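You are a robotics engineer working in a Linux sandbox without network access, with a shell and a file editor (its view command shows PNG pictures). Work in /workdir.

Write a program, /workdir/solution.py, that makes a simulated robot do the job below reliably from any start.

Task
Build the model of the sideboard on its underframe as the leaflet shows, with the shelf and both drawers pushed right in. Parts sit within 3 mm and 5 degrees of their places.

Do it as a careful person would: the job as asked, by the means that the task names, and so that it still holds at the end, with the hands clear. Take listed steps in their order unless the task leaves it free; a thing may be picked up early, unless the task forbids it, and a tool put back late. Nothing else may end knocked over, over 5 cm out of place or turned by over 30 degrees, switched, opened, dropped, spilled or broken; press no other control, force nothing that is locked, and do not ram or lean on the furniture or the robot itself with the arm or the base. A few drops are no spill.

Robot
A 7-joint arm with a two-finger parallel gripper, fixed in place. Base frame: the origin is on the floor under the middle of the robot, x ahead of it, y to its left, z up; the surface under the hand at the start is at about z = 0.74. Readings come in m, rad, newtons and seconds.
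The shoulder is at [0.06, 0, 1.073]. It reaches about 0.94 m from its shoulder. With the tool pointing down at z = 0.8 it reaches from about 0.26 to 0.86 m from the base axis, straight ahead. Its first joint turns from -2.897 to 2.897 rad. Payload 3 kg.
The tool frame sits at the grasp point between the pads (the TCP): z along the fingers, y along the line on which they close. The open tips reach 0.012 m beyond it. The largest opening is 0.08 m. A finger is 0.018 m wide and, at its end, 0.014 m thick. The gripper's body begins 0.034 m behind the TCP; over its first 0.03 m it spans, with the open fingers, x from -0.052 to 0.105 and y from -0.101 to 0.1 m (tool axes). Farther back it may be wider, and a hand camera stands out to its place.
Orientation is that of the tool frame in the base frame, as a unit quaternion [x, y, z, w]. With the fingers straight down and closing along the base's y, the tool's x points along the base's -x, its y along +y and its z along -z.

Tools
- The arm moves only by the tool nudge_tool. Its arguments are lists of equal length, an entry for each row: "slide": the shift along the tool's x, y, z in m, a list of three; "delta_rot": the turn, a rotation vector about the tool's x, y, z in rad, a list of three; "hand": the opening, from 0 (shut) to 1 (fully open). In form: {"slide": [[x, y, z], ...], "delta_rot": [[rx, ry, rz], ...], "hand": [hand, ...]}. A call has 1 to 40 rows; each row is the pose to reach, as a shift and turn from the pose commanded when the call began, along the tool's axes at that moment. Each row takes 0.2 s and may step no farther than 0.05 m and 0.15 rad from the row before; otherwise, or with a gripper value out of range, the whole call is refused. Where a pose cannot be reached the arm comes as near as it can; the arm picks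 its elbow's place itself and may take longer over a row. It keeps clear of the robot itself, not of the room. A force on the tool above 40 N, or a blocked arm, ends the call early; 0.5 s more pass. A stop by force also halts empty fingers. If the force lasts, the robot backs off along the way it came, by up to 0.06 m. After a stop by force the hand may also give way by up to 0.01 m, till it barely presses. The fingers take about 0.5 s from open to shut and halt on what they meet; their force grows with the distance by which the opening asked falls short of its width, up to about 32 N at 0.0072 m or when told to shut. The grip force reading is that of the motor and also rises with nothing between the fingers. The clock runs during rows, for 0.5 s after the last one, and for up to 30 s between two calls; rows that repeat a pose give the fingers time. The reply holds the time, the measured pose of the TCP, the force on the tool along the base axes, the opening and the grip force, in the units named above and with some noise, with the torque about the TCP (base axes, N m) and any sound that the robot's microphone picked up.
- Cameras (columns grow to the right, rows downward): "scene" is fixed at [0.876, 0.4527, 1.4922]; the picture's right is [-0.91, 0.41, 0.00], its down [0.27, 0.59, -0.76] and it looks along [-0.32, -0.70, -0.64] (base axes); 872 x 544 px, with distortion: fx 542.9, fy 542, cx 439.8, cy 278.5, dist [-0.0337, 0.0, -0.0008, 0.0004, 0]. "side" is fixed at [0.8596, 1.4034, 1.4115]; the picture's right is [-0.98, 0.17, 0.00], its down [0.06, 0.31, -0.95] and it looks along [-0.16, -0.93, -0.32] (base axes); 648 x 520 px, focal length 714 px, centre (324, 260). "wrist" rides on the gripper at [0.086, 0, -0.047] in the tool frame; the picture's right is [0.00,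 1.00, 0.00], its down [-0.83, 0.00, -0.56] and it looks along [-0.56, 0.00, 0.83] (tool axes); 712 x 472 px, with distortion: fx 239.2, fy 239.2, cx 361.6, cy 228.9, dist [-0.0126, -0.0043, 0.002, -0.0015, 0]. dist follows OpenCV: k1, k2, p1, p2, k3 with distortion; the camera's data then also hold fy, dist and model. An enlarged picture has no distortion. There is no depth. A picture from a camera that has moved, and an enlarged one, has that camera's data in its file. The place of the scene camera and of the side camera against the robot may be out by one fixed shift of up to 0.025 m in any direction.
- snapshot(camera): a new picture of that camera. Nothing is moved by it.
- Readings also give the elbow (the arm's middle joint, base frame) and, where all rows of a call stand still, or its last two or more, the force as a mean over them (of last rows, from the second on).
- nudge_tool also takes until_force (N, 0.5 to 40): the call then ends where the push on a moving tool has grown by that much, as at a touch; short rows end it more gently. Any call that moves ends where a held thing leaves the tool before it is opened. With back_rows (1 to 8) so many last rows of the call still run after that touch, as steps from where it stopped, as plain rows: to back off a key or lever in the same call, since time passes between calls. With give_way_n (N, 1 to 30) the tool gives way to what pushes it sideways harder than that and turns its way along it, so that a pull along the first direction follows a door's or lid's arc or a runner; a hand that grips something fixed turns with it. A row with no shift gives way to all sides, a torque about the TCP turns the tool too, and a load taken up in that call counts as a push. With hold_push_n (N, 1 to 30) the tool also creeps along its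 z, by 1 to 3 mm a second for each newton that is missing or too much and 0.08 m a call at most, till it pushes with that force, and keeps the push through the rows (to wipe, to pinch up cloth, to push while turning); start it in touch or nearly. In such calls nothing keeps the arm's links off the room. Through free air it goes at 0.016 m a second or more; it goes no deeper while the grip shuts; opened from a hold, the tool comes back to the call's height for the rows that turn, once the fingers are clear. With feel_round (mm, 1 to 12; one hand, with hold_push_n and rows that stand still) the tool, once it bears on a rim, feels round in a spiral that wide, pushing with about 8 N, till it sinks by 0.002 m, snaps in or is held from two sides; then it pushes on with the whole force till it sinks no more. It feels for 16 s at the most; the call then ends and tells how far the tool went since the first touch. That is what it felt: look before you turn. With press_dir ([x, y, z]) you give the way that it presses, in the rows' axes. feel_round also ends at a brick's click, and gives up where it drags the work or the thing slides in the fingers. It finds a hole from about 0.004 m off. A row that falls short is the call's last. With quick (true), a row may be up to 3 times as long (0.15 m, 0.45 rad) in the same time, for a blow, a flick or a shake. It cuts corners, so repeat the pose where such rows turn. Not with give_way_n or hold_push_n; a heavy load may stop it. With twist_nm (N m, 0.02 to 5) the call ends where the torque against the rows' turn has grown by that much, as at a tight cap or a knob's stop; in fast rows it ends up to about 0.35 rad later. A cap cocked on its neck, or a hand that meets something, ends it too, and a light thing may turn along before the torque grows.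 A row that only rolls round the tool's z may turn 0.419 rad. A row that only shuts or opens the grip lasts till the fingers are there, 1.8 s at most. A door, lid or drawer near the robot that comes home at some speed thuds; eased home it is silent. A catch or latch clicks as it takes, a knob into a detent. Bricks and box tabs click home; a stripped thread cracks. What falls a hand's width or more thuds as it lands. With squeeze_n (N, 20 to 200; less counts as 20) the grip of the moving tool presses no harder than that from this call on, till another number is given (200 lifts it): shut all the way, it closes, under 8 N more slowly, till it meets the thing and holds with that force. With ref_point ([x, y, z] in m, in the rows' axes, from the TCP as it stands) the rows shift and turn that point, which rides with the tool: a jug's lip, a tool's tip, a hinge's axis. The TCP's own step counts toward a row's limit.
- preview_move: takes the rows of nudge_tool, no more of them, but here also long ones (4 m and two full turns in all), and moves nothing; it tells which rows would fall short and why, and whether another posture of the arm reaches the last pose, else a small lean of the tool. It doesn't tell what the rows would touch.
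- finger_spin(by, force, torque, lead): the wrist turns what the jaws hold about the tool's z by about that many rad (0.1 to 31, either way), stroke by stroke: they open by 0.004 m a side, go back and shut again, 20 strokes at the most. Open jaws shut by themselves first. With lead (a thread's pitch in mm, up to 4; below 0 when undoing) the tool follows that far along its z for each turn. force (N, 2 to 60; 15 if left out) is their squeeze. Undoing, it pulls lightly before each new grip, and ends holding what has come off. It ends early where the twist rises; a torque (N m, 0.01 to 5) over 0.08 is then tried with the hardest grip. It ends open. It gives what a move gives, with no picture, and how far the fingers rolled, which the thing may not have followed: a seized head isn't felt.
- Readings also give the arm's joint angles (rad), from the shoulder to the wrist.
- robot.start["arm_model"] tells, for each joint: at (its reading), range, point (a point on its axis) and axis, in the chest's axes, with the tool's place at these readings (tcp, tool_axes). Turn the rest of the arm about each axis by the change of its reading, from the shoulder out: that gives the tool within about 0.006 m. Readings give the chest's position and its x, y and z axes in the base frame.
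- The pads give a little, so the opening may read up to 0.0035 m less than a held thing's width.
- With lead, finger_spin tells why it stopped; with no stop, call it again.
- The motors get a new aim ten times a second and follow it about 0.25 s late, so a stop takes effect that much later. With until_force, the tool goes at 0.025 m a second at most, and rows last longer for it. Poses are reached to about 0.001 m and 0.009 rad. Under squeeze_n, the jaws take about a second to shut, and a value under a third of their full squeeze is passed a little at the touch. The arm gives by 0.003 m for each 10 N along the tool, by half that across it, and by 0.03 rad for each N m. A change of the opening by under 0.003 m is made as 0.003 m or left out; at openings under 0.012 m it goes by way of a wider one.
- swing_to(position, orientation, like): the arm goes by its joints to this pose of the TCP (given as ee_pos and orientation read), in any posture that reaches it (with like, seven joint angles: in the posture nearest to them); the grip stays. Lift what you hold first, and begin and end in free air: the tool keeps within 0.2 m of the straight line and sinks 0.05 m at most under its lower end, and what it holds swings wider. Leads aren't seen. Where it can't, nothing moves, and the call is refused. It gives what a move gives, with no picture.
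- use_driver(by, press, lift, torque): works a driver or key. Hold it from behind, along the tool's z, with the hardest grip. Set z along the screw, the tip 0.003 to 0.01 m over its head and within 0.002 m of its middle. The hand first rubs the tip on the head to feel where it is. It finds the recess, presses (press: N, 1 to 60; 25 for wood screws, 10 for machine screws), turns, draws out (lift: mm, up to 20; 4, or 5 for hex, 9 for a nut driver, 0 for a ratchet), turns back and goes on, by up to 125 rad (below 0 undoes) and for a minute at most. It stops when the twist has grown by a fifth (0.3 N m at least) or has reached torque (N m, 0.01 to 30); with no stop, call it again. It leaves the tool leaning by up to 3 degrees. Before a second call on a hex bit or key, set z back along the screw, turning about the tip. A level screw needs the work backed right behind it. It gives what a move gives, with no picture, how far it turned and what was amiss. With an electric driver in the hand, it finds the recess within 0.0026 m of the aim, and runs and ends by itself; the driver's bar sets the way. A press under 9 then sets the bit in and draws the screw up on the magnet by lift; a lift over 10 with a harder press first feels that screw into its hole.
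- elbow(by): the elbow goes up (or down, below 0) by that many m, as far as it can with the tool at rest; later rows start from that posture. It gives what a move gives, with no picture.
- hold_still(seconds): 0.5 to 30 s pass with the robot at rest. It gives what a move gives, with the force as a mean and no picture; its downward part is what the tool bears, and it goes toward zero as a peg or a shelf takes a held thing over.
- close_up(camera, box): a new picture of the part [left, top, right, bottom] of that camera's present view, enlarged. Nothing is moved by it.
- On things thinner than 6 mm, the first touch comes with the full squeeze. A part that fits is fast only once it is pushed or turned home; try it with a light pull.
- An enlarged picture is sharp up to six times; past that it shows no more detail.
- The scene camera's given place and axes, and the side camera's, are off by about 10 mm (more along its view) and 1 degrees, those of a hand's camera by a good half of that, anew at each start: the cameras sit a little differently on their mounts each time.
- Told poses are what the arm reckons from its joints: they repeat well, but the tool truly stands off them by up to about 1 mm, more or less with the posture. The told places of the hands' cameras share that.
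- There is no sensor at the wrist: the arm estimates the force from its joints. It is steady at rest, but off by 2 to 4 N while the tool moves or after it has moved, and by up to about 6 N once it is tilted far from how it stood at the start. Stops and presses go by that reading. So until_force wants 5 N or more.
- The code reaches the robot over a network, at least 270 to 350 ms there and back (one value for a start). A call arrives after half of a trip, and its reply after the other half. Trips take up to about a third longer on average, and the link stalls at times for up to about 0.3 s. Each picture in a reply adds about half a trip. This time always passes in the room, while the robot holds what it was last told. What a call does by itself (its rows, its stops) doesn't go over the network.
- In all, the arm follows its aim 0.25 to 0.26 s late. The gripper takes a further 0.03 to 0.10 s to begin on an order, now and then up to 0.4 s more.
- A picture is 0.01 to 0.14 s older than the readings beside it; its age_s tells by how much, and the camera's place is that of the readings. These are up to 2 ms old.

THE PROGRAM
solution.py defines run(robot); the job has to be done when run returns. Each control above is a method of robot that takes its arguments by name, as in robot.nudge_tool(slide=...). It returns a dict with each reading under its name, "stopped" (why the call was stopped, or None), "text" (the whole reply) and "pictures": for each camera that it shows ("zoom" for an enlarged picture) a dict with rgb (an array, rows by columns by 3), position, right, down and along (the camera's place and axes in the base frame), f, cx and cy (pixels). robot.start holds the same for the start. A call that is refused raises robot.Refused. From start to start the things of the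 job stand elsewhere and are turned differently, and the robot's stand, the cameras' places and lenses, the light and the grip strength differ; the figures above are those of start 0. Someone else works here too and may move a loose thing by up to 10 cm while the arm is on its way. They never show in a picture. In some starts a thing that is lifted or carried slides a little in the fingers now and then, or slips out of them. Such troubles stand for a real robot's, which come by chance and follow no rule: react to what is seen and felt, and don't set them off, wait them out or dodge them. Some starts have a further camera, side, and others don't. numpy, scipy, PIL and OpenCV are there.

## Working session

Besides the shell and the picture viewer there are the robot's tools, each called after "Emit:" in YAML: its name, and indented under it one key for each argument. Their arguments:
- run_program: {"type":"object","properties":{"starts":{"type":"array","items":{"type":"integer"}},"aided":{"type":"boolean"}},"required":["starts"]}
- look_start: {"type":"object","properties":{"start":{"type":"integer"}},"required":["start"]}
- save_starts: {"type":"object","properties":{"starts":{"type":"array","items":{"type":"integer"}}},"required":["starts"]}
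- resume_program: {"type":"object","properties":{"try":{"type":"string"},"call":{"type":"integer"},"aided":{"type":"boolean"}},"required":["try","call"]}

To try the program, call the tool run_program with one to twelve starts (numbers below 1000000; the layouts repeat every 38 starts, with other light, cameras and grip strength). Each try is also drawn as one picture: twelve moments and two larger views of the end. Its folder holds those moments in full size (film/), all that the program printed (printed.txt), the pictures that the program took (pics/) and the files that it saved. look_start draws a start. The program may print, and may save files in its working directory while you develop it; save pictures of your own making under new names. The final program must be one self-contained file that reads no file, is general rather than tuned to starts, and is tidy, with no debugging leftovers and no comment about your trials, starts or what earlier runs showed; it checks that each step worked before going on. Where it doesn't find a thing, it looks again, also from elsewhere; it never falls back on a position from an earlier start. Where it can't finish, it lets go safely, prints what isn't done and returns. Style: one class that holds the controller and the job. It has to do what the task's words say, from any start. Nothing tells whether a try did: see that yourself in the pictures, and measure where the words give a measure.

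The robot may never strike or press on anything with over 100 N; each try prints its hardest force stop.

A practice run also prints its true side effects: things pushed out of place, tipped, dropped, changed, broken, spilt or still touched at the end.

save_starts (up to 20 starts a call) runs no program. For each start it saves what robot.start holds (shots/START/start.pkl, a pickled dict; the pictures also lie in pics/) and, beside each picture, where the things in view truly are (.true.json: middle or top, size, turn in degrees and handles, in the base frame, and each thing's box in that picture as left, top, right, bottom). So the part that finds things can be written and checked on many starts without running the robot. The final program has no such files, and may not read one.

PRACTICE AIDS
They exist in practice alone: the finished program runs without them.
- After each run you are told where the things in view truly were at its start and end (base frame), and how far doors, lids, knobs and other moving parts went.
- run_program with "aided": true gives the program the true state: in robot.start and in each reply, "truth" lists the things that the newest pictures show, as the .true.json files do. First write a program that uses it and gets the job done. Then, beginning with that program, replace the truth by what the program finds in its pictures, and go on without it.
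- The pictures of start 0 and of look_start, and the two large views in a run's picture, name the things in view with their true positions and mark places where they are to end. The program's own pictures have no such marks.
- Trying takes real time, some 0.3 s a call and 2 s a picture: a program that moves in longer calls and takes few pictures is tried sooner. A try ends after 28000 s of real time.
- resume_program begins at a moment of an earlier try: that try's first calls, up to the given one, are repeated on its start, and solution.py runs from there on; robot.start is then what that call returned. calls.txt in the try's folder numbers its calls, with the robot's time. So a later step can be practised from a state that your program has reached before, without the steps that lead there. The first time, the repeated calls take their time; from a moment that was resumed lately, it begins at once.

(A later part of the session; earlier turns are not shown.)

```bash
cd /workdir; cat src/60_handle.py src/65_handle.py
```

```text
    def measure(self, views, thing, spread, search=None, whole=False, expected=None):
        """Fit a thing, or the thing with all that sits in it, to the views; nothing is changed by it."""
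        shape = self.whole(thing) if whole else SHAPES[thing.kind]
        others = self.solids(thing, *(self.members(thing) if whole else ()))
        where = thing.pose if search is None else search_pose(views, shape, thing.pose, others, search)
        return fit_pose(views, shape, where, others, spread, thing.pose if expected is None else expected)

    def locate(self, view, base):
        """Bring a thing on the table, with all that sits in it, up to date from this view."""
        level = flat(*base.pose[:2, 3], self.table, yaw_of(base.pose))
        fit = self.measure([view], base, LYING, (4 * MM, 4 * MM, 0, 0, 0, 0.025), True, level)
        if fit.count < 40 or fit.support < 0.55:
            return False
        self.shift_whole(base, fit.pose)
        return True

    def seek(self, base):
        """Look round for a thing that is no longer where it stood."""
        shape, members = self.whole(base), self.members(base)
        levels = (36, 47) if base is self.model else LEVELS[base.kind]
        bearing, radius = to_polar(base.pose)[:2]
        views = []
        for reach, tour in ((0.14, ((-0.12, -0.06, 0.5), (0.12, -0.06, -0.5))), (0.3, ((0.25, 0.0, -1.0), (0, -0.18, 0), (-0.25, 0.0, 1.0)))):
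            for sideways, outward, twist in tour:
                near = np.clip(radius + outward, 0.3, 0.72)
                self.travel(from_polar(bearing + sideways / near, near, self.table + 0.29, twist))
                views.append(self.look())
            fits = self.find(views, shape, levels, base.pose[:3, 3], reach, [base] + members, False, base.pose)
            if fits and fits[0].support > 0.6:
                turned = fit_pose(views, shape, fits[0].pose @ HALF_TURN, self.solids(base, *members), LYING)
                for fit in (fits[0], turned):
                    fit.support += 0.03 * fit.pose[:3, 0] @ base.pose[:3, 0]
                self.shift_whole(base, max(fits[0], turned, key=lambda fit: fit.support).pose)
                if base.kind == "drawer":
                    self.tell_front(views, base)
                return
        raise Stuck(f"the {base.kind} was not found again")

    def measure_hold(self, view):
        """See how the part sits in the fingers: it may have slid along the pads and turned about their axis."""
        shape = SHAPES[self.held.kind]
        in_hand = join([(shape, self.hold)])
        in_hand.weight *= 1 + 4 * np.abs(in_hand.along[:, 1])
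        bare = SimpleNamespace(**{**vars(view), "hand": view.hand[:1]})
        others = self.solids()
        fit = fit_pose([bare], in_hand, view.tool, others, np.array([0.2 * MM, 0.5 * MM, 0.2 * MM, 0.0015, 0.002, 0.0015]))
        least = fit.support + 0.1
        log('     kept %.2f w%.0f %s' % (fit.support, fit.worth, pv(inv(view.tool) @ fit.pose)))  #DEV
        slides = [pose(-view.tool[2, :3] * (1, 0, 1) * sink * MM, (0, turn, 0)) for sink in (0, 8, 16, 24) for turn in (0, -0.14, 0.14)]
        for slide in slides[:1 if fit.support > 0.78 else None]:
            slid = view.tool @ slide
            for share in (1, 0.4):
                slid = search_pose([bare], in_hand, slid, others, np.array([5 * MM, 0, 5 * MM, 0, 0.08, 0]) * share, 7)
            slid = fit_pose([bare], in_hand, slid, others, np.array([2 * MM, 0.3 * MM, 2 * MM, 0.0015, 0.03, 0.0015]))
            if slid.support > least and slid.worth > 1.1 * fit.worth:
                fit = slid
        self.hold = inv(view.tool) @ fit.pose @ self.hold
        view.hand = bare.hand + placed(shape, view.tool @ self.hold)
        return fit

    # ------------------------------------------------------------ handling

    def effort(self, tool, opening, *without):
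        """Near zero where the arm gets to this pose with ease and the hand has room, above one where not."""
        room = clearance([(tool, hand_boxes(opening))], self.obstacles(*without)[:-1])
        return (max(strain(tool), strain(shifted(tool, UP * 0.07)), cramp(tool)) + 0.03 * abs(to_polar(tool)[3])
                + max(0, 4 * MM - room) / (4 * MM) + 0.1 * max(0, 0.02 - room) / 0.02)

    def take(self, part, grip):
        """Look at a part from above its grip, close on it and lift it; tells whether that worked."""
        base = part.base or part
        self.opening = grip.opening
        self.travel(within_reach(shifted(part.pose @ grip.pose, UP * 0.07)))
        view = self.look(apply(base.pose, SHAPES[base.kind].points) if base is not part else None)
        if not self.locate(view, base):
            self.seek(base)
            return False
        if base is not part:
            part.pose = self.measure([view], part, np.array([0.3 * MM, 2 * MM, 0.2 * MM, 0.002, 0.004, 0.004])).pose
        goal = part.pose @ grip.pose
        depth = apply(part.pose, corners(SHAPES[part.kind]))[:, 2].max() - goal[2, 3] + 0.015
        self.line(shifted(goal, UP * (depth + 4 * MM)))
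        if self.line(goal, 4 * MM, until_force=9):
            self.set_hand(0)
            if abs(self.reply["gripper_width"] - grip.width + 1.5 * MM) < 2.6 * MM:
                off = inv(self.tool()) @ goal
                self.hold = pose(off[:3, 3] * (1, 0, 1), rotvec(off) * (0, 1, 0)) @ inv(grip.pose)
                self.held, self.grip, part.base = part, grip, None
                self.line(shifted(self.aim, UP * 0.05), 0.012)
                self.measure_hold(self.look())
                return True
            self.set_hand(grip.opening)
        self.line(shifted(self.aim, UP * 0.05))
        return False

    def has_slid(self):
        """Is the part in the hand far from where it was gripped?"""
        return apart(SHAPES[self.held.kind], self.hold, inv(self.grip.pose)) > 8 * MM

    def carrying(self, where):
        """The tool pose that puts the part in the hand at this pose."""
        return where @ inv(self.hold)

    def sight(self, base, seat, aside):
        """From beside the seat, see both the part in the hand and the thing that is to take it."""
        for _ in range(3):
            self.travel(self.carrying(base.pose @ shifted(seat, aside)))
            view = self.look()
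            self.measure_hold(view)
            if self.locate(view, base):
                return
            self.seek(base)
        raise Stuck(f"the {base.kind} can't be made out")

    def steady(self, goal):
        """Go to the goal, and turn off it and back till the tool's attitude is right for the part in it."""
        self.line(goal)
        levers = apply(self.hold, corners(SHAPES[self.held.kind]))
        for _ in range(4):
            error = rotvec(inv(goal) @ self.tool())
            if norm(np.cross(error, levers)).max() < 0.65 * MM:
                break
            self.send([goal @ pose(turn=-error / norm(error) * 0.012)] + [goal] * 2)

    def height_over(self, target):
        """How far the part in the hand has still to sink, at its highest corner."""
        points = corners(SHAPES[self.held.kind])
        return (apply(self.tool() @ self.hold, points) - apply(target, points))[:, 2].max()

    def enter(self, target, rim):
        """Tap round till the part is past a rim of its seat; gives where the seat proved to be."""
        def over(spot, height):
            return self.carrying(shifted(spot, UP * (rim + height)))

        if not self.line(over(target, 3 * MM), 8 * MM, 0, until_force=9):
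            return None
        self.steady(over(target, 2.5 * MM))
        for x, y in TAPS:
            spot = target @ flat(x, y)
            lift = [over(spot, 2 * MM)] * 3 if x or y else []
            self.send(lift + [over(spot, height * MM) for height in (0.5, -1.5, -3, -3)], free=False)
            log('     TAP %s rim %.1f at %.1f %.1f left %.1f' % (self.held.kind, rim / MM, x / MM, y / MM, (self.height_over(target) - rim) / MM))  #DEV
            if self.height_over(target) < rim - 1.4 * MM:
                return spot
        return None

    def lower(self, base, seat, rims, aside, rest=0.0):
        """Lower the part in the hand into its seat and let go; tells whether it went in.

        rims are the heights (mm) over the seat at which it has to find its way, rest where it is let go.
        """
        part, rest = self.held, (rest + 0.3) * MM
        for _ in range(3):
            self.sight(base, seat, np.add(aside, (0, 0, rims[0] + 28)) * MM)
            target = base.pose @ seat
            self.line(self.carrying(shifted(target, UP * (rims[0] + 25) * MM)), 0.025, 0)
            for rim in rims:
                target = self.enter(target, rim * MM)
                if target is None:
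                    break
            else:
                self.line(self.carrying(shifted(target, UP * rest)), 2 * MM, free=False, until_force=8)
                if "board" in part.kind:
                    self.measure_hold(self.look())
                log('     LEFT %.1f' % ((self.height_over(target) - rest) / MM))  #DEV
                if self.height_over(target) < rest + (1.6 if base is self.model else 8) * MM:
                    self.let_go(base, seat)
                    return True
            self.line(shifted(self.aim, UP * (rims[0] * MM + 0.02 - self.height_over(base.pose @ seat))), 0.01, free=False)
        return False

    def let_go(self, base=None, seat=None, away=UP * 0.07):
        part = self.held
        part.pose, part.base, part.seat = self.tool() @ self.hold, base, seat
        self.held = None
        if base is self.model and part.kind in PANELS:
            self.cage()
        self.set_hand(self.grip.opening)
        self.line(within_reach(shifted(self.aim, away)), 0.015)

    def cage(self):
        """Keep the fingers close beside a panel, without holding it, till it stands at rest."""
        self.set_hand(8.5 * MM)
        self.send([self.aim] * 4, free=False)

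    def sits_well(self, part, spread, search):
        """Look at a part that was let go and tell whether it is in its seat."""
        view = self.look()
        part.pose = part.base.pose @ part.seat
        self.locate(view, part.base)
        fit = self.measure([view], part, np.array(spread) * MM, np.array(search) * MM)
        off = apart(SHAPES[part.kind], fit.pose, part.pose)
        log('     SITS %s off %.1f sup %.2f' % (part.kind, off / MM, fit.support))  #DEV
        if off > 2.2 * MM:
            part.pose = fit.pose
        return fit.support > 0.5 and off <= 2.2 * MM

    def free_spot(self, radius, tool):
        """A pose on the table, its y away from the robot, with this much room round it and for the tool's pose on it."""
        obstacles = self.obstacles()[:-1]
        spots = [flat(*from_polar(bearing, distance, 0)[:2, 3], self.table, bearing - np.pi / 2)
                 for bearing in to_polar(self.model.pose)[0] + np.arange(-1, 1.01, 0.08) for distance in np.arange(0.4, 0.72, 0.03)]

        def merit(spot):
            inside = cv2.pointPolygonTest(self.ground, tuple(spot[:2, 3]), True)
            room = clearance([(spot, np.array([box(1, 1, (0, 200))]))], obstacles, 0.2)
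            return (min(inside + 0.03, room, radius + 0.04) - 0.02 * norm(spot[:3, 3] - self.aim[:3, 3])
                    - 0.08 * self.effort(spot @ tool, WIDEST))
        return max(spots, key=merit)

    def set_down(self):
        """Put the part in the hand away: a plate into the nearest free slot of its rack, anything else on the table."""
        part = self.held
        racks = [rack for kind, contents in RACK_CONTENTS.items() if part.kind in contents for rack in self.all_of(kind)]
        if racks:
            rack = racks[0]
            seats = [in_slot(k) @ turn for k in range(6) for turn in (EYE, HALF_TURN)
                     if all(abs(other.seat[0, 3] - in_slot(k)[0, 3]) > 0.01 for other in self.members(rack))]
            seat = min(seats, key=lambda seat: self.effort(self.carrying(rack.pose @ seat), self.grip.opening) + 8 * seat[0, 3])
            if not self.lower(rack, seat, (22,), (0, 0, 0)):
                raise Stuck(f"the {part.kind} doesn't go into its rack")
            part.pose = rack.pose @ seat
            return
        spot = self.free_spot(0.12, DRAWER_GRIPS[0].pose) if part.kind == "drawer" else part.home
        self.travel(self.carrying(shifted(spot, UP * 0.04)))
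        self.measure_hold(self.look())
        self.line(self.carrying(shifted(spot, UP * 0.3 * MM)), 4 * MM, free=False, until_force=7)
        self.let_go()
        part.pose = spot

    def bring_near(self, part):
        """Move a part that can't be gripped as its seat asks to a place where it can."""
        grips = DRAWER_SHIFT_GRIPS if part.kind == "drawer" else edge_grips(part.kind) if part.base else board_grips(9)
        grip = min(grips, key=lambda grip: self.effort(part.pose @ grip.pose, grip.opening, part) + 0.5 * (1 + grip.pose[2, 2]))
        if self.take(part, grip):
            self.set_down()
            part.eased = part.pose
```

```bash
cd /workdir; cat src/70_job.py src/90_dev.py; cat x/full.py dev.py brief.sh bl.sh
```

```text
    # ------------------------------------------------------------ the steps of the leaflet

    def mount(self, kind, seats, grips, put_in, prepare=None):
        """Fetch a part of this kind and put it into one of the seats, anew if it doesn't sit well."""
        parts = [part for part in self.all_of(kind) if part.base is not self.model]
        for _ in range(10):
            def effort(part, grip):
                return self.effort(part.pose @ grip.pose, grip.opening, part)

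            part, seat, grip = min(itertools.product(parts, seats, grips), key=lambda option: (
                effort(*option[::2]) + to_polar(option[0].pose)[1] + strain(self.model.pose @ option[1] @ option[2].pose)
                + 0.05 * abs(to_polar(self.model.pose @ option[1] @ option[2].pose)[3])))
            parts = [part]
            log('MOUNT', kind, 'effort %.2f' % effort(part, grip), 'polar', to_polar(part.pose @ grip.pose))  #DEV
            misplaced = part.base is self.model
            try:
                if effort(part, grip) > 1.2 and not misplaced and part.pose is not part.eased:
                    self.bring_near(part)
                    continue
                if prepare and not misplaced:
                    prepare()
                if self.take(part, grip) and not (misplaced or self.has_slid()) and put_in(part, seat):
                    return
                if self.held:
                    self.set_down()
            except Lost:
                self.recover(part)
        raise Stuck(f"a {kind} could not be put in")

    def recover(self, part):
        self.held = None  #DEV
        self.ck('lost'); self.look(); self.robot.snapshot(camera="scene"); self.ext(self.aim[:3, 3] * (1, 1, 0) + UP * self.table, 0.3)  #DEV
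        raise Stuck(f"the {part.kind} slipped out of the fingers")

    def fit_board(self, kind, y):
        """The second board of a pair is let go early, since the first is in the fingers' way."""
        top, second = kind == "top board", y < 0
        seats = [at_mm(0, y, 133, yaw) for yaw in (0, 180)] if top else [at_mm(0, y, 36, 180 * second)]
        depth = 4.5 if second else 9

        def put_in(part, seat):
            return (self.lower(self.model, seat, (10.5 if top else 8,), (0, -95 - y, 0), depth + 0.3 if second else 0)
                    and self.sits_well(part, (0.5, 0.5, 2, 10, 10, 4), (0, 0, 6, 0, 40, 0)))
        self.mount(kind, seats, board_grips(depth, 17 if top and not second else 0), put_in, (lambda: self.right_panels(y)) if top else None)

    def fit_upright(self, kind, x, yaws):
        def put_in(part, seat):
            return (self.lower(self.model, seat, (10.5,), (-11 if x > 0 else 11, 0, 0))
                    and self.sits_well(part, (0.5, 0.5, 1, 5, 15, 10), (0, 0, 0, 0, 80, 0)))
        self.mount(kind, [at_mm(x, 0, 36.5, yaw) for yaw in yaws], face_grips(kind), put_in)

    def fit_panel(self, kind, x, y, yaws):
        def stands(part):
            return self.sits_well(part, (0.5, 0.7, 1, 5, 15, 6), (0, 0, 0, 0, 130, 0))

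        def put_in(part, seat):
            if not self.lower(self.model, seat, (92, 6), (0, -np.sign(y) * 11, 0)):
                return False
            if stands(part):
                return True
            self.stand_up(part)
            return stands(part)
        self.mount(kind, [at_mm(x, y, 41, yaw) for yaw in yaws], face_grips(kind), put_in)

    def stand_up(self, panel):
        """Bring a panel that leans in its groove upright between the fingers."""
        log('NOTE stand up', panel.kind, pv(inv(self.model.pose @ panel.seat) @ panel.pose))  #DEV
        grip = min((panel.seat @ tool_at(0, 0, 90, yaw) for yaw in (90, -90)), key=lambda grip: abs(to_polar(self.model.pose @ grip)[3] - 0.5))
        self.opening = 0.034
        self.travel(shifted(self.model.pose @ grip, UP * 0.06))
        self.locate(self.look(), self.model)
        self.line(shifted(self.model.pose @ grip, UP * 0.025))
        if self.line(self.model.pose @ grip, 4 * MM, until_force=6):
            for opening in (0.028, 0.022, 0.016):
                self.set_hand(opening)
            self.cage()
            self.set_hand(0.014)
        self.line(shifted(self.aim, UP * 0.06), 0.015)

    def right_panels(self, y):
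        """See to it that the panels on this side of the model stand straight, as the top board's groove asks."""
        panels = [part for part in self.members(self.model) if part.kind in PANELS and part.seat[1, 3] * y > 0]
        for _ in range(4):
            self.travel(within_reach(self.model.pose @ tool_at(0, 1.7 * y + 20, 250, 90)))
            view = self.look()
            for part in panels:
                part.pose = self.model.pose @ part.seat
            if not self.locate(view, self.model):
                self.seek(self.model)
                continue
            fits = [self.measure([view], part, np.array([0.5, 0.7, 1, 5, 15, 6]) * MM, (0, 0, 0, 0, 0.13, 0)) for part in panels]
            leaning = [part for part, fit in zip(panels, fits) if apart(SHAPES[part.kind], fit.pose, part.pose) > 2.5 * MM]
            log('NOTE panels', ' '.join('%.1f/%.2f' % (apart(SHAPES[part.kind], fit.pose, part.pose) / MM, fit.support) for part, fit in zip(panels, fits)))  #DEV
            if not leaning:
                return
            for part in leaning:
                self.stand_up(part)
        raise Stuck("the panels don't stand straight")

    def level_shelf(self):
        """Rest the shelf's far edge on the table and sink the hand, so that the shelf swings up in the fingers."""
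        spot = self.free_spot(0.11, tool_at(0, -45, 28, 90)) @ at_mm(0, 30, 0)
        pivot, hand = (inv(self.hold) @ SHELF_PIVOT)[:3, 3], (spot @ tool_at(0, 0, 0, 90))[:3, :3]

        def shelf_at(slope):
            return spot @ pose(turn=(-slope, 0, 0)) @ at_mm(0, 0, 2.5) @ SHELF_LEVEL

        slopes = np.linspace(np.arcsin(-self.hold[2, 2]), np.radians(17), 16)
        rows = [pose(apply(shelf_at(slope), pivot), hand) @ inv(SHELF_PIVOT) for slope in slopes]
        self.travel(shifted(rows[0], UP * 0.03))
        self.line(shifted(rows[0], UP * 2 * MM), 5 * MM, until_force=8)
        self.send(rows + rows[-1:], free=False)
        self.hold = inv(self.tool()) @ shelf_at(slopes[-1])
        self.line(shifted(self.aim, UP * 0.05), 0.012)
        self.measure_hold(self.look())

    def shove(self, view, point):
        """How far the model has been pushed back or tipped at this point of it."""
        fit = self.measure([view], self.model, np.array([1 * MM, 4 * MM, 1 * MM, 0.03, 0.002, 0.02]), (0, 5 * MM, 0, 0.04, 0, 0), whole=True)
        return apply(inv(self.model.pose) @ fit.pose, point)[1] - point[1]

    def slide_in(self, seat, slack):
        """Slide the part in the hand into its bay, slack mm over its seat, as far as the hand can go, and let go."""
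        def before(way):
            return self.carrying(self.model.pose @ shifted(seat, (0.7 * aside, -way, 0.7 * up + slack * MM)))

        self.sight(self.model, seat, (0, -BAY_DEPTH - 0.02, 0))
        for up, aside in TAPS[:9]:
            self.line(before(BAY_DEPTH + 7 * MM), 5 * MM)
            view = self.look()
            self.measure_hold(view)
            self.locate(view, self.model)
            self.steady(before(BAY_DEPTH + 3 * MM))
            self.line(before(BAY_DEPTH - 4 * MM), 2 * MM, free=False)
            view, hold = self.look(), self.hold
            self.measure_hold(view)
            shove = self.shove(view, seat[:3, 3] * (1, 0, 1) - (0, 0.045, 0))
            log('     SLIDE at %.1f %.1f shove %.1f held %.1f' % (aside / MM, up / MM, shove / MM, apart(SHAPES[self.held.kind], hold, self.hold) / MM))  #DEV
            self.ext(apply(self.model.pose, seat[:3, 3] * (1, 0, 1) - (0, 0.045, 0)), 0.1)  #DEV
            if shove < 1.5 * MM and apart(SHAPES[self.held.kind], hold, self.hold) < 2 * MM:
                break
        else:
            self.line(before(BAY_DEPTH + 0.025), 5 * MM)
            return False
        others, fingers = self.solids(), hand_boxes(WIDEST)
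        way = next((way for way in np.arange(20, 60) * MM if clearance([(before(way), fingers)], others) > 2 * MM), 0.06)
        log('     way %.1f' % (way / MM))  #DEV
        self.line(before(way), 4 * MM, free=False, until_force=10)
        self.shove(self.look(), seat[:3, 3]); self.ext(apply(self.model.pose, seat[:3, 3] * (1, 0, 1) - (0, 0.045, 0)), 0.12)  #DEV
        self.let_go(self.model, seat, self.model.pose[:3, :3] @ (0, -0.025, 0.025))
        return True

    def push_home(self, part, point, lean):
        """Push a part right in with the tips of the shut fingers at this point of it (mm), watching the model."""
        spot = apply(part.seat, np.array(point) * MM)
        along = np.abs(part.seat[1, :3])

        def before(way):
            return self.model.pose @ flat(*spot - (0, way, 0)) @ tool_at(0, 0, 0, 90, -lean) @ at_mm(9, 0, -12)

        def way_left(about_way):
            self.line(shifted(before(about_way + 0.015), UP * 0.035))
            part.pose = self.model.pose @ shifted(part.seat, (0, -about_way, 0))
            view = self.look()
            if not self.locate(view, self.model):
                self.seek(self.model)
                return way_left(about_way)
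            part.pose = self.measure([view], part, np.r_[0.5 * MM + 4 * MM * along, 0.01, 0.01, 0.01], np.r_[6 * MM * along, 0, 0, 0]).pose
            log('     WAY %s' % pv(inv(self.model.pose) @ part.pose @ inv(part.seat)))  #DEV
            return (part.seat - inv(self.model.pose) @ part.pose)[1, 3]

        self.opening = 0
        left = way_left((part.seat - inv(self.model.pose) @ part.pose)[1, 3])
        for beyond in (0.7, 1.5, 2.3, 2.3):
            self.line(before(left + 0.01))
            for way in np.linspace(left, -beyond * MM, 2 + int(abs(left) / (7 * MM)))[1:]:
                self.line(before(way), 2.5 * MM, free=False, until_force=12)
                part.pose = self.model.pose @ shifted(part.seat, (0, -way, 0))
                if way > 0 and self.shove(self.look(), spot) > 2.5 * MM:
                    log('NOTE shoved at %.1f' % (way / MM))  #DEV
                    break
            self.ext(apply(self.model.pose, spot), 0.1)  #DEV
            self.line(before(way + 6 * MM), 2 * MM, 0, free=False)
            left = way_left(max(way, 0))
            if abs(left) < 1.4 * MM:
                part.pose = self.model.pose @ part.seat
                return True
        raise Stuck(f"the {part.kind} doesn't go right in")

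    def fit_shelf(self):
        def put_in(part, seat):
            self.level_shelf()
            self.ck('shelf level')  #DEV
            return self.slide_in(seat, 0.3) and self.push_home(part, (0.7, 0, 80.5), 22)
        self.mount("shelf", [at_mm(BAYS[2], 36.15, 89.2) @ SHELF_LEVEL], SHELF_GRIPS, put_in)

    def fit_drawer(self, z, lean):
        def put_in(part, seat):
            return self.slide_in(seat, 0.7) and self.push_home(part, KNOB[:3, 3] / MM, lean)
        self.mount("drawer", [at_mm(BAYS[2], -3.85, z)], DRAWER_GRIPS, put_in)

    def steps(self):
        """The leaflet's steps in their order: a name, a method and its arguments."""
        sides = (("back", 22.5), ("front", -22.5))
        return ([(f"{side} bottom board", self.fit_board, "bottom board", y) for side, y in sides]
                + [("grooved upright", self.fit_upright, "grooved upright", STATIONS[k], [yaw]) for k, yaw in ((2, 180), (3, 0))]
                + [("upright", self.fit_upright, "upright", STATIONS[k], (0, 180)) for k in (1, 0, 4)]
                + [("back panel", self.fit_panel, f"{size} panel", x, 38.65, (90, -90))
                   for size, x in zip(("wide", "narrow", "narrow", "wide"), BAYS)]
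                + [("door", self.fit_panel, "door", x, -38.65, [90]) for x in BAYS[::3]]
                + [(f"{side} top board", self.fit_board, "top board", y) for side, y in sides]
                + [("shelf", self.fit_shelf), ("lower drawer", self.fit_drawer, 47, 33), ("upper drawer", self.fit_drawer, 91.9, 22)])

    def build(self):
        steps = self.steps()
        try:
            if self.model is None:  #DEV
                self.survey(); self.ck('surveyed')  #DEV
            while self.done < len(steps):
                name, method, *arguments = steps[self.done]
                log('STEP', self.done, name)  #DEV
                method(*arguments)
                self.done += 1
                self.ck('done %d' % self.done)  #DEV
            print("The sideboard is built.")
        except (Stuck, self.robot.Refused) as trouble:
            print(f"Stopped: {trouble}. Not done: {', '.join(step[0] for step in steps[self.done:])}.")
import pickle, time, traceback, os
np.set_printoptions(suppress=True, precision=2, linewidth=200)
LOG = open('log.txt', 'w')
def log(*a):
    print(*a, file=LOG, flush=True)
def pv(a):
    return '[%s | %s]' % (' '.join('%.2f' % v for v in a[:3, 3] * 1e3), ' '.join('%.1f' % v for v in rotvec(a) * 1e3))
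class Spy:
    def __init__(s, robot, n): s.r = robot; s.n = n; s.start = robot.start; s.Refused = robot.Refused
    def __getattr__(s, name):
        def call(**kw):
            r = getattr(s.r, name)(**kw); s.n += 1
            return r
        return call
def overlay(v, items, name):
    im = np.ascontiguousarray(v.image[..., ::-1].clip(0, 255).astype(np.uint8))
    for pts, col in items:
        for u in project(v, pts):
            if abs(u).max() < 1e4: cv2.circle(im, tuple((u * 16).astype(int)), 10, col, -1, cv2.LINE_AA, 4)
    cv2.imwrite(name, im, [cv2.IMWRITE_JPEG_QUALITY, 90])
_fit = fit_pose
def fit_pose(views, shape, where, others, spread, expected=None):
    r = _fit(views, shape, where, others, spread, expected)
    if len(views) == 1 and r.count and hasattr(views[0], 'marks'):
        views[0].marks.append((apply(r.pose, shape.points[r.detail[0][0][1]]), [(0, 255, 0), (255, 0, 255), (0, 255, 255), (255, 255, 0)][len(views[0].marks) % 4]))
    return r
class Dev(Sideboard):
    last = None; resumed = False
    def flush(s):
        if s.last is not None and s.last.marks: overlay(s.last, s.last.marks, 'fit%04d.jpg' % s.last.n)
    def look(s, points=None):
        s.flush(); v = super().look(points); v.marks = []; v.n = s.robot.n; s.last = v
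        log('%4d look f%.0f off %s' % (s.robot.n, v.fx, pv(inv(s.tool()) @ v.tool)))
        return v
    def send(s, rows, free=True, **o):
        g = rows[-1]; r = super().send(rows, free, **o); p = s.reply
        rel = pv(inv(s.model.pose) @ s.tool() @ s.hold) if s.held and norm((s.tool() - s.model.pose)[:2, 3]) < 0.25 else ''
        e = s.tool(); F = p.get('mean force', p['force'])
        log('%4d t%.0f send n%d %s err %s F%s q%s w%.1f %s %s' % (s.robot.n, p['time'], len(rows), o or '', pv(pose(e[:3, 3] - g[:3, 3], e[:3, :3] @ g[:3, :3].T)), list(F), ','.join('%.1f' % v for v in p['joint angles']), p['gripper_width'] * 1e3, rel, p['stopped'] or ('' if r else 'MISS')))
        extra = [k for k in p if k not in KEYS]
        if extra: log('      ', {k: p[k] for k in extra})
        return r
    def measure(s, views, thing, *a, **k):
        r = super().measure(views, thing, *a, **k)
        log('     measure %s%s sup %.2f n%d d %s doubt %s' % (thing.kind, '+' if k.get('whole') or (len(a) > 2 and a[2]) else '', r.support, r.count, pv(inv(thing.pose) @ r.pose), r.doubt * 1e3))
        return r
    def measure_hold(s, view, *a, **k):
        h = s.hold; r = super().measure_hold(view, *a, **k)
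        log('     hold sup %.2f w%d d(tool) %s doubt %s' % (r.support, r.worth, pv(s.hold @ inv(h)), r.doubt * 1e3))
        return r
    def ck(s, label=''):
        d = {k: v for k, v in vars(s).items() if k not in ('robot', 'last')}
        d['reply'] = {k: v for k, v in s.reply.items() if k != 'pictures'}
        d['lens'] = SimpleNamespace(**{**vars(s.lens), 'image': np.zeros((472, 712, 1), np.uint8)})
        pickle.dump(d, open('ck%04d.pkl' % s.robot.n, 'wb')); log('CK', s.robot.n, label, 'real %.0f' % (time.time() - T0))
    def ext(s, P, size, cam='scene'):
        pic = s.fixed.get(cam)
        if pic is None: return
        d = np.array(P) - pic['position']; z = d @ pic['along']; u = pic['f'] * d @ pic['right'] / z + pic['cx']; v = pic['f'] * d @ pic['down'] / z + pic['cy']; w = pic['f'] * size / z
        try: s.robot.close_up(camera=cam, box=[int(max(0, u - w)), int(max(0, v - w * .62)), int(min(u + w, 2 * pic['cx'] - 20)), int(min(v + w * .62, 2 * pic['cy'] - 20))])
        except s.robot.Refused as e: log('ext refused', e)
KEYS = {'stops so far', 'stopped', 'text', 'time', 'ee_pos', 'orientation', 'force', 'torque', 'gripper_width', 'finger_force', 'joint angles', 'elbow', 'chest position', 'chest axes', 'pictures', 'mean force', 'truth', "joints allow a turn about the tool's z of"}
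T0 = time.time()
def run(robot):
    if robot.start['time'] > 1:
        import glob
        cks = [(f, pickle.load(open(f, 'rb'))) for f in sorted(glob.glob('/workdir/runs/*/ck*.pkl'), reverse=True)]
        f, d = min(cks, key=lambda c: norm(np.subtract(c[1]['reply']['ee_pos'], robot.start['ee_pos'])) + 1e-4 * abs(c[1]['reply']['time'] - robot.start['time']))
        log('resumed', f)
        job = Dev.__new__(Dev); vars(job).update(d); job.robot = Spy(robot, int(f[-8:-4])); job.resumed = True
    else:
        job = Dev(Spy(robot, 0)); job.fixed = {k: {a: b for a, b in p.items() if a != 'rgb'} for k, p in robot.start['pictures'].items()}
    try:
        main(job)
    except Exception:
        log(traceback.format_exc()); print(traceback.format_exc()[-600:])
    job.flush(); log('END real %.0f' % (time.time() - T0))
def main(s):
    s.build()
    s.ext(s.model.pose[:3,3]+[0,0,0.08],0.22)
import pickle,sys,glob,time,json
exec(compile(''.join(open(f).read() for f in sorted(glob.glob('/workdir/src/[0-8]*.py'))),'src','exec'))
log=print
from mont import mont
from truth import truth
np.set_printoptions(suppress=True,precision=2,linewidth=200)
def surveys():
    return {int(f.split('start')[1].split('/')[0]):f for f in sorted(glob.glob('runs/00[89]*/survey.pkl'))}
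def middle(s):
    sc=pickle.load(open(f'shots/{s%38}/start.pkl','rb'))['pictures']['scene']; q=sc['position']+sc['along']*(0.74-sc['position'][2])/sc['along'][2]
    return from_polar(np.arctan2(q[1],q[0]-.06),0.45,0)[:3,3]
def draw(v,items,scale=1,col=(0,255,0)):
    im=cv2.resize(v.image[...,::-1].clip(0,255).astype(np.uint8),None,fx=scale,fy=scale,interpolation=cv2.INTER_CUBIC)
    for sh,w,oth in items:
        for u in project(v,apply(w,sh.points[visible_edges(v,sh,w,oth)])):
            cv2.circle(im,tuple((((u+0.5)*scale-0.5)*16).astype(int)),12,col,-1,cv2.LINE_AA,4)
    return im
def load_pics(run):
    out=[]
    for f in sorted(glob.glob(f'runs/{run}/pics/*.json')):
        if 'true' in f: continue
        d=json.load(open(f)); d['file']=f[:-5]+'.png'; out.append(d)
    return out
def get_pic(d):
    p={k:(np.array(v) if isinstance(v,list) else v) for k,v in d.items()}; p['rgb']=cv2.imread(d['file'])[...,::-1]; return p
def job_at(f):
    j=Sideboard.__new__(Sideboard); vars(j).update(pickle.load(open(f,'rb'))); return j
def pv(a):
    return '[%s | %s]' % (' '.join('%.2f' % v for v in a[:3, 3] * 1e3), ' '.join('%.1f' % v for v in rotvec(a) * 1e3))
def view_at(run,n,j,opening):
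    f=glob.glob(f'runs/{run}/pics/{n:03d}_*.json'); f=[x for x in f if 'true' not in x and ('wrist' in x or 'zoom' in x)][0]
    d=json.load(open(f)); d['file']=f[:-5]+'.png'
    return make_view(get_pic(d),opening,j.correction)
def ck_of(run,label):
    n=[int(l.split()[1]) for l in open(f'runs/{run}/log.txt') if l.startswith('CK') and label+' real' in l][-1]
    return job_at(f'runs/{run}/ck{n:04d}.pkl')
#!/bin/bash
# brief.sh runs/019_start0 [from-step]
grep -E "STEP|TAP|LEFT|SITS|MOUNT|MISS|END|SLID|WAY| way|LOST|CYCLE|NOTE" $1/log.txt | cut -c1-130 | sed -e 's/^ *//; s/ *polar \[.*\]//' | paste -sd'~' | sed -e 's/~STEP/\nSTEP/g; s/~CYCLE/\nCYCLE/g' | sed -E 's/TAP [a-z ]*rim/T/g; s/ at 0.0 0.0 left//g; s/MOUNT [a-z ]*effort/e/g; s/SITS [a-z ]*off/off/g; s/\.0 / /g' | tail -n +$((${2:-0}+1)) | cut -c1-${3:-500}
#!/bin/bash
# bl.sh RUN from to : compact log lines
sed -n "$2,$3p" runs/$1/log.txt | grep -v "kept\|look f" | sed -E 's/doubt.*//; s/ +/ /g; s/\{.until_force.: ([0-9]+)\}/uf\1/; s/ send / /; s/measure //; s/underframe/uf/' | cut -c1-${4:-170}
```

```bash
cd /workdir; cat src/30_vision.py src/35_find.py
```

```text
# ---------------------------------------------------------------- pictures

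EDGE_CONTRAST = 0.07
PIXEL_NOISE = 1.0


def project(view, points):
    """Pixels of base-frame points; points behind the camera land far outside."""
    local = (points - view.pose[:3, 3]) @ view.pose[:3, :3]
    depth = np.maximum(local[..., 2], 1e-3)
    x, y = local[..., 0] / depth, local[..., 1] / depth
    r2 = x * x + y * y
    k1, k2, p1, p2 = view.dist[:4]
    gain = np.where(r2 < 3.6, 1 + k1 * r2 + k2 * r2 * r2, 50.0)
    u = x * gain + 2 * p1 * x * y + p2 * (r2 + 2 * x * x)
    v = y * gain + p1 * (r2 + 2 * y * y) + 2 * p2 * x * y
    return np.stack([view.fx * u + view.cx, view.fy * v + view.cy], -1)


def in_picture(view, pixels, margin=3):
    rows, cols = view.image.shape[:2]
    return ((pixels[..., 0] > margin) & (pixels[..., 0] < cols - 1 - margin)
            & (pixels[..., 1] > margin) & (pixels[..., 1] < rows - 1 - margin))


def sample(image, pixels):
    grid = pixels.reshape(len(pixels), -1, 2).astype(np.float32)
    values = cv2.remap(image, grid, None, cv2.INTER_LINEAR, borderMode=cv2.BORDER_REPLICATE)
    return values.reshape(pixels.shape[:-1] + image.shape[2:])


def hidden(eye, points, solids, margin=0.0):
    """Which points do the solids, pairs of pose and boxes, hide from the eye?"""
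    result = np.zeros(len(points), bool)
    for where, boxes in solids:
        origin = (eye - where[:3, 3]) @ where[:3, :3]
        rays = (points - eye) @ where[:3, :3]
        rays[np.abs(rays) < 1e-9] = 1e-9
        grown = boxes + np.array([[-margin], [margin]])
        hull = np.array([[grown[:, 0].min(0), grown[:, 1].max(0)]])
        chosen = np.flatnonzero(~result)
        for group in (hull, grown):
            t = (group[None] - origin) / rays[chosen, None, None]
            enter, leave = t.min(2).max(2), t.max(2).min(2)
            chosen = chosen[((enter < leave) & (enter < 1) & (leave > 0)).any(1)]
        result[chosen] = True
    return result


def visible_edges(view, shape, where, others):
    """The edge points of a shape that this view shows."""
    points = apply(where, shape.points)
    index = np.flatnonzero(in_picture(view, project(view, points)))
    eye = view.pose[:3, 3]
    lifted = apply(where, shape.points[index] + 0.1 * MM * shape.outward[index])
    index = index[~hidden(eye, lifted, placed(shape, where))]
    index = index[~hidden(eye, points[index], view.hand)]
    return index[~hidden(eye, points[index], others, -0.2 * MM)]


def edge_profiles(view, shape, where, index, reach, taps):
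    """Edge strength across each edge point, and how its pixel offset follows the pose.

    The pose changes by a shift and a turn along the shape's own axes.
    """
    points, along = shape.points[index], shape.along[index]
    probes = np.stack([points, points + MM * along] + [points + MM * e for e in np.eye(3)])
    pixels = project(view, apply(where, probes))
    tangent = pixels[1] - pixels[0]
    normal = tangent[:, ::-1] * (1, -1) / (norm(tangent)[:, None] + 1e-9)
    slope = np.einsum("knj,nj->nk", pixels[2:] - pixels[0], normal) / MM
    jacobian = np.hstack([slope, np.cross(points, slope)])
    step = np.maximum(reach(jacobian) / taps, 0.6)
    across = np.arange(-taps - 2, taps + 3)[None, None, :, None] * (step[:, None] * normal)[:, None, None]
    lengthwise = np.linspace(-0.8, 0.8, 5)[None, :, None, None] * tangent[:, None, None]
    colour = sample(view.image, pixels[0][:, None, None] + lengthwise + across).mean(1)
    level = cv2.blur(colour.mean(2), (7, 1))[:, 1:-1]
    strength = norm(colour[:, 2:] - colour[:, :-2]) / (level + 25)
    strength *= (norm(tangent) > 0.35 * norm(slope) * MM)[:, None]
    return strength, jacobian, step


def edge_peaks(strength):
    """Clearness (0 to 1) and exact place of each peak of the profiles."""
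    left, mid, right = strength[:, :-2], strength[:, 1:-1], strength[:, 2:]
    peak = (mid > left) & (mid >= right)
    clear = peak * mid ** 2 / (mid ** 2 + EDGE_CONTRAST ** 2)
    place = np.where(peak, 0.5 * (right - left) / np.maximum(2 * mid - left - right, 1e-9), 0)
    return clear, place + np.arange(mid.shape[1]) - mid.shape[1] // 2


def search_pose(views, shape, where, others, ranges, cells=6):
    """The pose on a grid of the given half ranges whose edges the pictures support best."""
    ranges = np.asarray(ranges, float)
    axes = [np.linspace(-r, r, 2 * cells + 1) if r else [0.0] for r in ranges]
    grid = np.array(list(itertools.product(*axes)))
    score = np.zeros(len(grid))
    taps = 4 * cells
    for view in views:
        index = visible_edges(view, shape, where, others)
        index = index[::1 + len(index) // 400]
        if not len(index):
            continue
        strength, jacobian, step = edge_profiles(view, shape, where, index, lambda j: np.abs(j) @ ranges, taps)
        clear = edge_peaks(strength)[0].astype(np.float32)
        clear = cv2.GaussianBlur(cv2.dilate(clear, np.ones((1, 3))), (5, 1), 1.0)
        place = np.rint((jacobian / step[:, None]) @ grid.T).astype(int) + taps
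        score += shape.weight[index] @ np.take_along_axis(clear, np.clip(place, 0, 2 * taps), 1)
    score *= 1 - 0.01 * ((grid / np.maximum(ranges, 1e-9)) ** 2).sum(1)
    best = grid[np.argmax(score)]
    return where @ pose(best[:3], best[3:])


def edge_length(view, shape, where, index):
    """How many pixels these edge points cover; edges that fall together count once."""
    ends = shape.points[index, None] + 2 * MM * np.array([[-1], [1]]) * shape.along[index, None]
    canvas = np.zeros(view.image.shape[:2], np.uint8)
    cv2.polylines(canvas, list(np.rint(project(view, apply(where, ends))).astype(np.int32)), False, 1, 2)
    return canvas.sum() / 3


def fit_pose(views, shape, where, others, spread, expected=None):
    """Refine a pose till the shape's edges lie on those in the pictures.

    spread is how far each freedom is likely to be from the expected pose. The result tells the pose,
    the share of edges that were met (support) and their length less half of the rest's (worth).
    """
    spread = np.maximum(spread, 1e-7)
    expected = where if expected is None else expected
    seen = [(view, visible_edges(view, shape, where, others)) for view in views]
    seen = [(view, index) for view, index in seen if len(index)]
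    result = SimpleNamespace(pose=where, support=0.0, worth=0.0, count=0, doubt=spread)
    if not seen:
        return result
    weight = np.concatenate([shape.weight[index] for _, index in seen])
    for width in (3.0, 2.0, 1.3, 1.0):
        parts = [edge_profiles(view, shape, where, index, lambda j: np.full(len(j), 7.0), 7) for view, index in seen]
        strength, jacobian, _ = (np.concatenate(p) for p in zip(*parts))
        clear, place = edge_peaks(strength)
        off = inv(expected) @ where
        off = np.r_[off[:3, 3], rotvec(off)]
        change = np.zeros(6)
        rows = np.arange(len(clear))
        for _ in range(4):
            miss = place - (jacobian @ change)[:, None]
            trust = clear * np.exp(-0.5 * (miss / width) ** 2)
            pick = trust.argmax(1)
            trust = trust[rows, pick] * weight / PIXEL_NOISE ** 2
            normal = (jacobian.T * trust) @ jacobian + np.diag(spread ** -2.0)
            change = np.linalg.solve(normal, jacobian.T @ (trust * place[rows, pick]) - off / spread ** 2)
        where = where @ pose(change[:3], change[3:])
    met = clear[rows, pick] * (np.abs(miss[rows, pick]) < 1.2)
    result.pose, result.count = where, len(met)
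    result.support = float(met @ weight / weight.sum())
    result.worth = sum(edge_length(view, shape, where, index[part > 0.5]) - 0.5 * edge_length(view, shape, where, index[part <= 0.5])
                       for (view, index), part in zip(seen, np.split(met, np.cumsum([len(index) for _, index in seen]))))
    result.doubt = np.sqrt(np.diag(np.linalg.inv(normal)))
    result.detail = (seen, place[rows, pick], jacobian, trust)  #DEV
    return result

def make_view(picture, opening, correction):
    """A picture of the wrist camera, with the tool's pose and what the hand hides."""
    axes = np.stack([picture["right"], picture["down"], picture["along"]], 1)
    told = pose(picture["position"], Rotation.from_matrix(axes).as_matrix())
    tool = told @ inv(CAMERA_MOUNT)
    return SimpleNamespace(image=cv2.GaussianBlur(picture["rgb"].astype(np.float32), (0, 0), 0.6),
                           told=told, pose=told @ correction, tool=tool, hand=[(tool, hand_boxes(opening)[:7])],
                           fx=picture["f"], fy=picture.get("fy", picture["f"]), cx=picture["cx"], cy=picture["cy"],
                           dist=np.array(picture.get("dist", np.zeros(5)), float))


def rays_of(view, pixels):
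    """Directions in the camera's frame, one unit deep, of these pixels."""
    matrix = np.array([[view.fx, 0, view.cx], [0, view.fy, view.cy], [0, 0, 1]])
    plane = cv2.undistortPointsIter(np.asarray(pixels, float).reshape(-1, 1, 2), matrix, view.dist, None, None, (3, 30, 1e-9))
    return np.c_[plane[:, 0], np.ones(len(plane))]


def level_grid(middle, reach, cell, height):
    """A square of points at one height; the first index runs along x, the second along y."""
    ticks = np.arange(-reach, reach, cell)
    return np.stack(np.meshgrid(middle[0] + ticks, middle[1] + ticks, [height], indexing="ij"), -1)[:, :, 0].astype(np.float32)


def top_view(view, grid):
    """The picture as if all that it shows lay on the grid, and where that is in sight."""
    rows, cols = view.image.shape[:2]
    coarse = np.stack(np.meshgrid(np.arange(4, cols, 8), np.arange(4, rows, 8)), -1)
    covered = hidden(view.pose[:3, 3], apply(view.pose, 0.2 * rays_of(view, coarse)), view.hand, 2 * MM)
    covered = cv2.resize(covered.reshape(coarse.shape[:2]).astype(np.float32), (cols, rows))
    pixels = project(view, grid).astype(np.float32)
    return sample(view.image, pixels), in_picture(view, pixels) & (sample(covered, pixels) < 0.1)


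def brightness(views, points, others):
    """The mean brightness of each row of points, over the views that show them all."""
    found = []
    for view in views:
        pixels = project(view, points)
        if in_picture(view, pixels).all() and not hidden(view.pose[:3, 3], points.reshape(-1, 3), view.hand + others).any():
            found.append(sample(view.image, pixels).mean((1, 2)) / norm(points[0, 0] - view.pose[:3, 3]) ** 4)
    return np.sum(found, 0) if found else np.ones(len(points))


def blueness(colour):
    return np.log((colour[..., 2] + 12) / (colour[..., 0] + 12))


def match_specks(views, middle, height, search):
    """Marks on the table top that several views show: their number, the view's and the pixel."""
    cell, half = 1.25 * MM, 12
    grid = level_grid(middle, 0.55, cell, height)
    steps = int(search / cell)
    tops = [top_view(view, grid) for view in views]
    table = np.percentile(np.concatenate([blueness(image)[seen][::50] for image, seen in tops]), 85)
    maps = []
    for view, (image, seen) in zip(views, tops):
        bare = (blueness(cv2.blur(image, (5, 5))) > table - 0.3).astype(np.uint8)
        bare = cv2.morphologyEx(bare, cv2.MORPH_CLOSE, np.ones((7, 7)))
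        bare &= seen & (norm(grid[..., :2] - view.pose[:2, 3]) < 1.1 * (view.pose[2, 3] - height))
        grey = np.log(image.mean(-1) + 10)
        maps.append((cv2.GaussianBlur(grey, (0, 0), 1) - cv2.GaussianBlur(grey, (0, 0), 4), cv2.erode(bare, np.ones((2 * half + 3,) * 2))))
    border = half + steps + 1
    unused = np.pad(np.ones(np.array(grid.shape[:2]) - 2 * border, np.uint8), border)
    found, number = [], 0
    for marks, bare in maps:
        corners = cv2.goodFeaturesToTrack(marks, 70, 0.05, 14, mask=bare & unused, blockSize=9)
        for j, i in ([] if corners is None else corners[:, 0].astype(int)):
            unused[i - half:i + half, j - half:j + half] = 0
            patch = marks[i - half:i + half + 1, j - half:j + half + 1]
            sightings = []
            for index, (other, other_bare) in enumerate(maps):
                if other_bare[i, j]:
                    window = other[i - half - steps:i + half + steps + 1, j - half - steps:j + half + steps + 1]
                    peak = best_match(cv2.matchTemplate(window, patch, cv2.TM_CCOEFF_NORMED))
                    if peak is not None:
                        sightings.append((number, index, *project(views[index], grid[i, j] + np.r_[peak - steps, 0] * cell)))
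            if len(sightings) > 1:
                found, number = found + sightings, number + 1
    return np.array(found).reshape(-1, 4)


def best_match(scores):
    """Row and column of a clear, round peak, to a fraction of a cell."""
    _, top, _, (j, i) = cv2.minMaxLoc(scores)
    if top < 0.72 or not (0 < i < len(scores) - 1 and 0 < j < len(scores) - 1):
        return None
    s = scores[i - 1:i + 2, j - 1:j + 2]
    mixed = (s[0, 0] + s[2, 2] - s[0, 2] - s[2, 0]) / 4
    curve = np.array([[s[0, 1] - 2 * top + s[2, 1], mixed], [mixed, s[1, 0] - 2 * top + s[1, 2]]])
    if np.linalg.eigvalsh(curve)[1] > -0.03:
        return None
    return (i, j) - np.linalg.solve(curve, [(s[2, 1] - s[0, 1]) / 2, (s[1, 2] - s[1, 0]) / 2])


def calibrate(views, middle):
    """How the wrist camera sits on its mount, the table's height and the number of marks that agree.

    The answer is the one with which all views put each mark of the table top at the same place.
    """
    values = np.r_[np.zeros(6), TABLE_HEIGHT]
    told = np.array([view.told for view in views])
    agreeing = 0
    for search in (28 * MM, 6 * MM, 3 * MM):
        found = match_specks(views, middle, values[6], search)
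        if len(found) < 30:
            break
        mark, index = found[:, :2].T.astype(int)
        rays = rays_of(views[0], found[:, 2:])

        def misses(trial):
            cameras = (told @ pose(trial[:3], trial[3:6]))[index]
            way = np.einsum("nij,nj->ni", cameras[:, :3, :3], rays)
            above = cameras[:, 2, 3:] - trial[6]
            spots = cameras[:, :2, 3] - way[:, :2] * above / way[:, 2:]
            means = np.stack([np.bincount(mark, column) for column in spots.T], 1) / np.bincount(mark)[:, None]
            return np.r_[((spots - means[mark]) * 0.3 / above).ravel(), np.full(60, trial[6] - TABLE_HEIGHT)] / MM

        for scale in (search / MM / 6, 0.4):
            values = least_squares(misses, values, loss="cauchy", f_scale=scale, x_scale=MM).x
        agreeing = int((np.abs(misses(values)[:2 * len(mark)]) < 0.5).sum() // 2)
        for view in views:
            view.pose = view.told @ pose(values[:3], values[3:6])
    return pose(values[:3], values[3:6]), values[6], agreeing


def level_edges(views, grid):
    """The edges that the views agree on at the grid's height, as complex numbers of twice their angle."""
    total, count = np.zeros(grid.shape[:2], np.complex64), np.full(grid.shape[:2], 0.6, np.float32)
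    for view in views:
        image, seen = top_view(view, grid)
        along_x, along_y = cv2.Sobel(image, -1, 0, 1) / 4, cv2.Sobel(image, -1, 1, 0) / 4
        edges = ((along_x + 1j * along_y) ** 2).sum(-1)
        faint = (2 * EDGE_CONTRAST * (cv2.blur(image.mean(-1), (5, 5)) + 25)) ** 2
        weight = seen / (1 + (norm(grid - view.pose[:3, 3]) / 0.6) ** 4)
        total += weight * edges / (np.abs(edges) + faint)
        count += weight
    return gaussian_filter(total / count, 0.8)


def likely_poses(views, shape, base, levels, middle, reach, turn, count=10):
    """Poses that differ from base by a shift and a turn on the table and suit the edges at these levels."""
    points, along = apply(base, shape.points) - [*base[:2, 3], 0], shape.along @ base[:3, :3].T
    radius = norm(points[:, :2]).max()
    cell = max(2 * MM, radius / 70)
    layers = []
    for level in levels:
        grid = level_grid(middle, (fft.next_fast_len(int(2 * (reach + radius) / cell)) - 0.5) * cell / 2, cell, level)
        chosen = (np.abs(points[:, 2] - level) < 4 * MM) & (np.abs(along[:, 2]) < 0.9)
        layers.append((fft.fft2(level_edges(views, grid)), points[chosen, 0] + 1j * points[chosen, 1],
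                       -np.exp(2j * np.arctan2(along[chosen, 1], along[chosen, 0]))))
    best, best_yaw = np.full(grid.shape[:2], -np.inf), np.zeros(grid.shape[:2])
    for yaw in np.arange(0, turn, min(2.5 * cell / radius, 0.08)):
        spectrum = 0
        for edges, spots, angles in layers:
            pattern = np.zeros(edges.shape, np.complex64)
            cells = spots * np.exp(1j * yaw) / cell
            np.add.at(pattern, (np.rint(cells.real).astype(int), np.rint(cells.imag).astype(int)), angles * np.exp(2j * yaw))
            spectrum = spectrum + edges * fft.fft2(pattern).conj()
        score = fft.ifft2(spectrum).real
        best_yaw[score > best] = yaw
        best = np.maximum(best, score)
    best[norm(grid[..., :2] - middle[:2]) > reach] = -np.inf
    poses = []
    for _ in range(count):
        peak = np.unravel_index(best.argmax(), best.shape)
        poses.append(flat(*grid[peak][:2], 0, best_yaw[peak]) @ shifted(base, [*-base[:2, 3], 0]))
        best[norm(grid[..., :2] - grid[peak][:2]) < radius / 6] = -np.inf
    return poses
```

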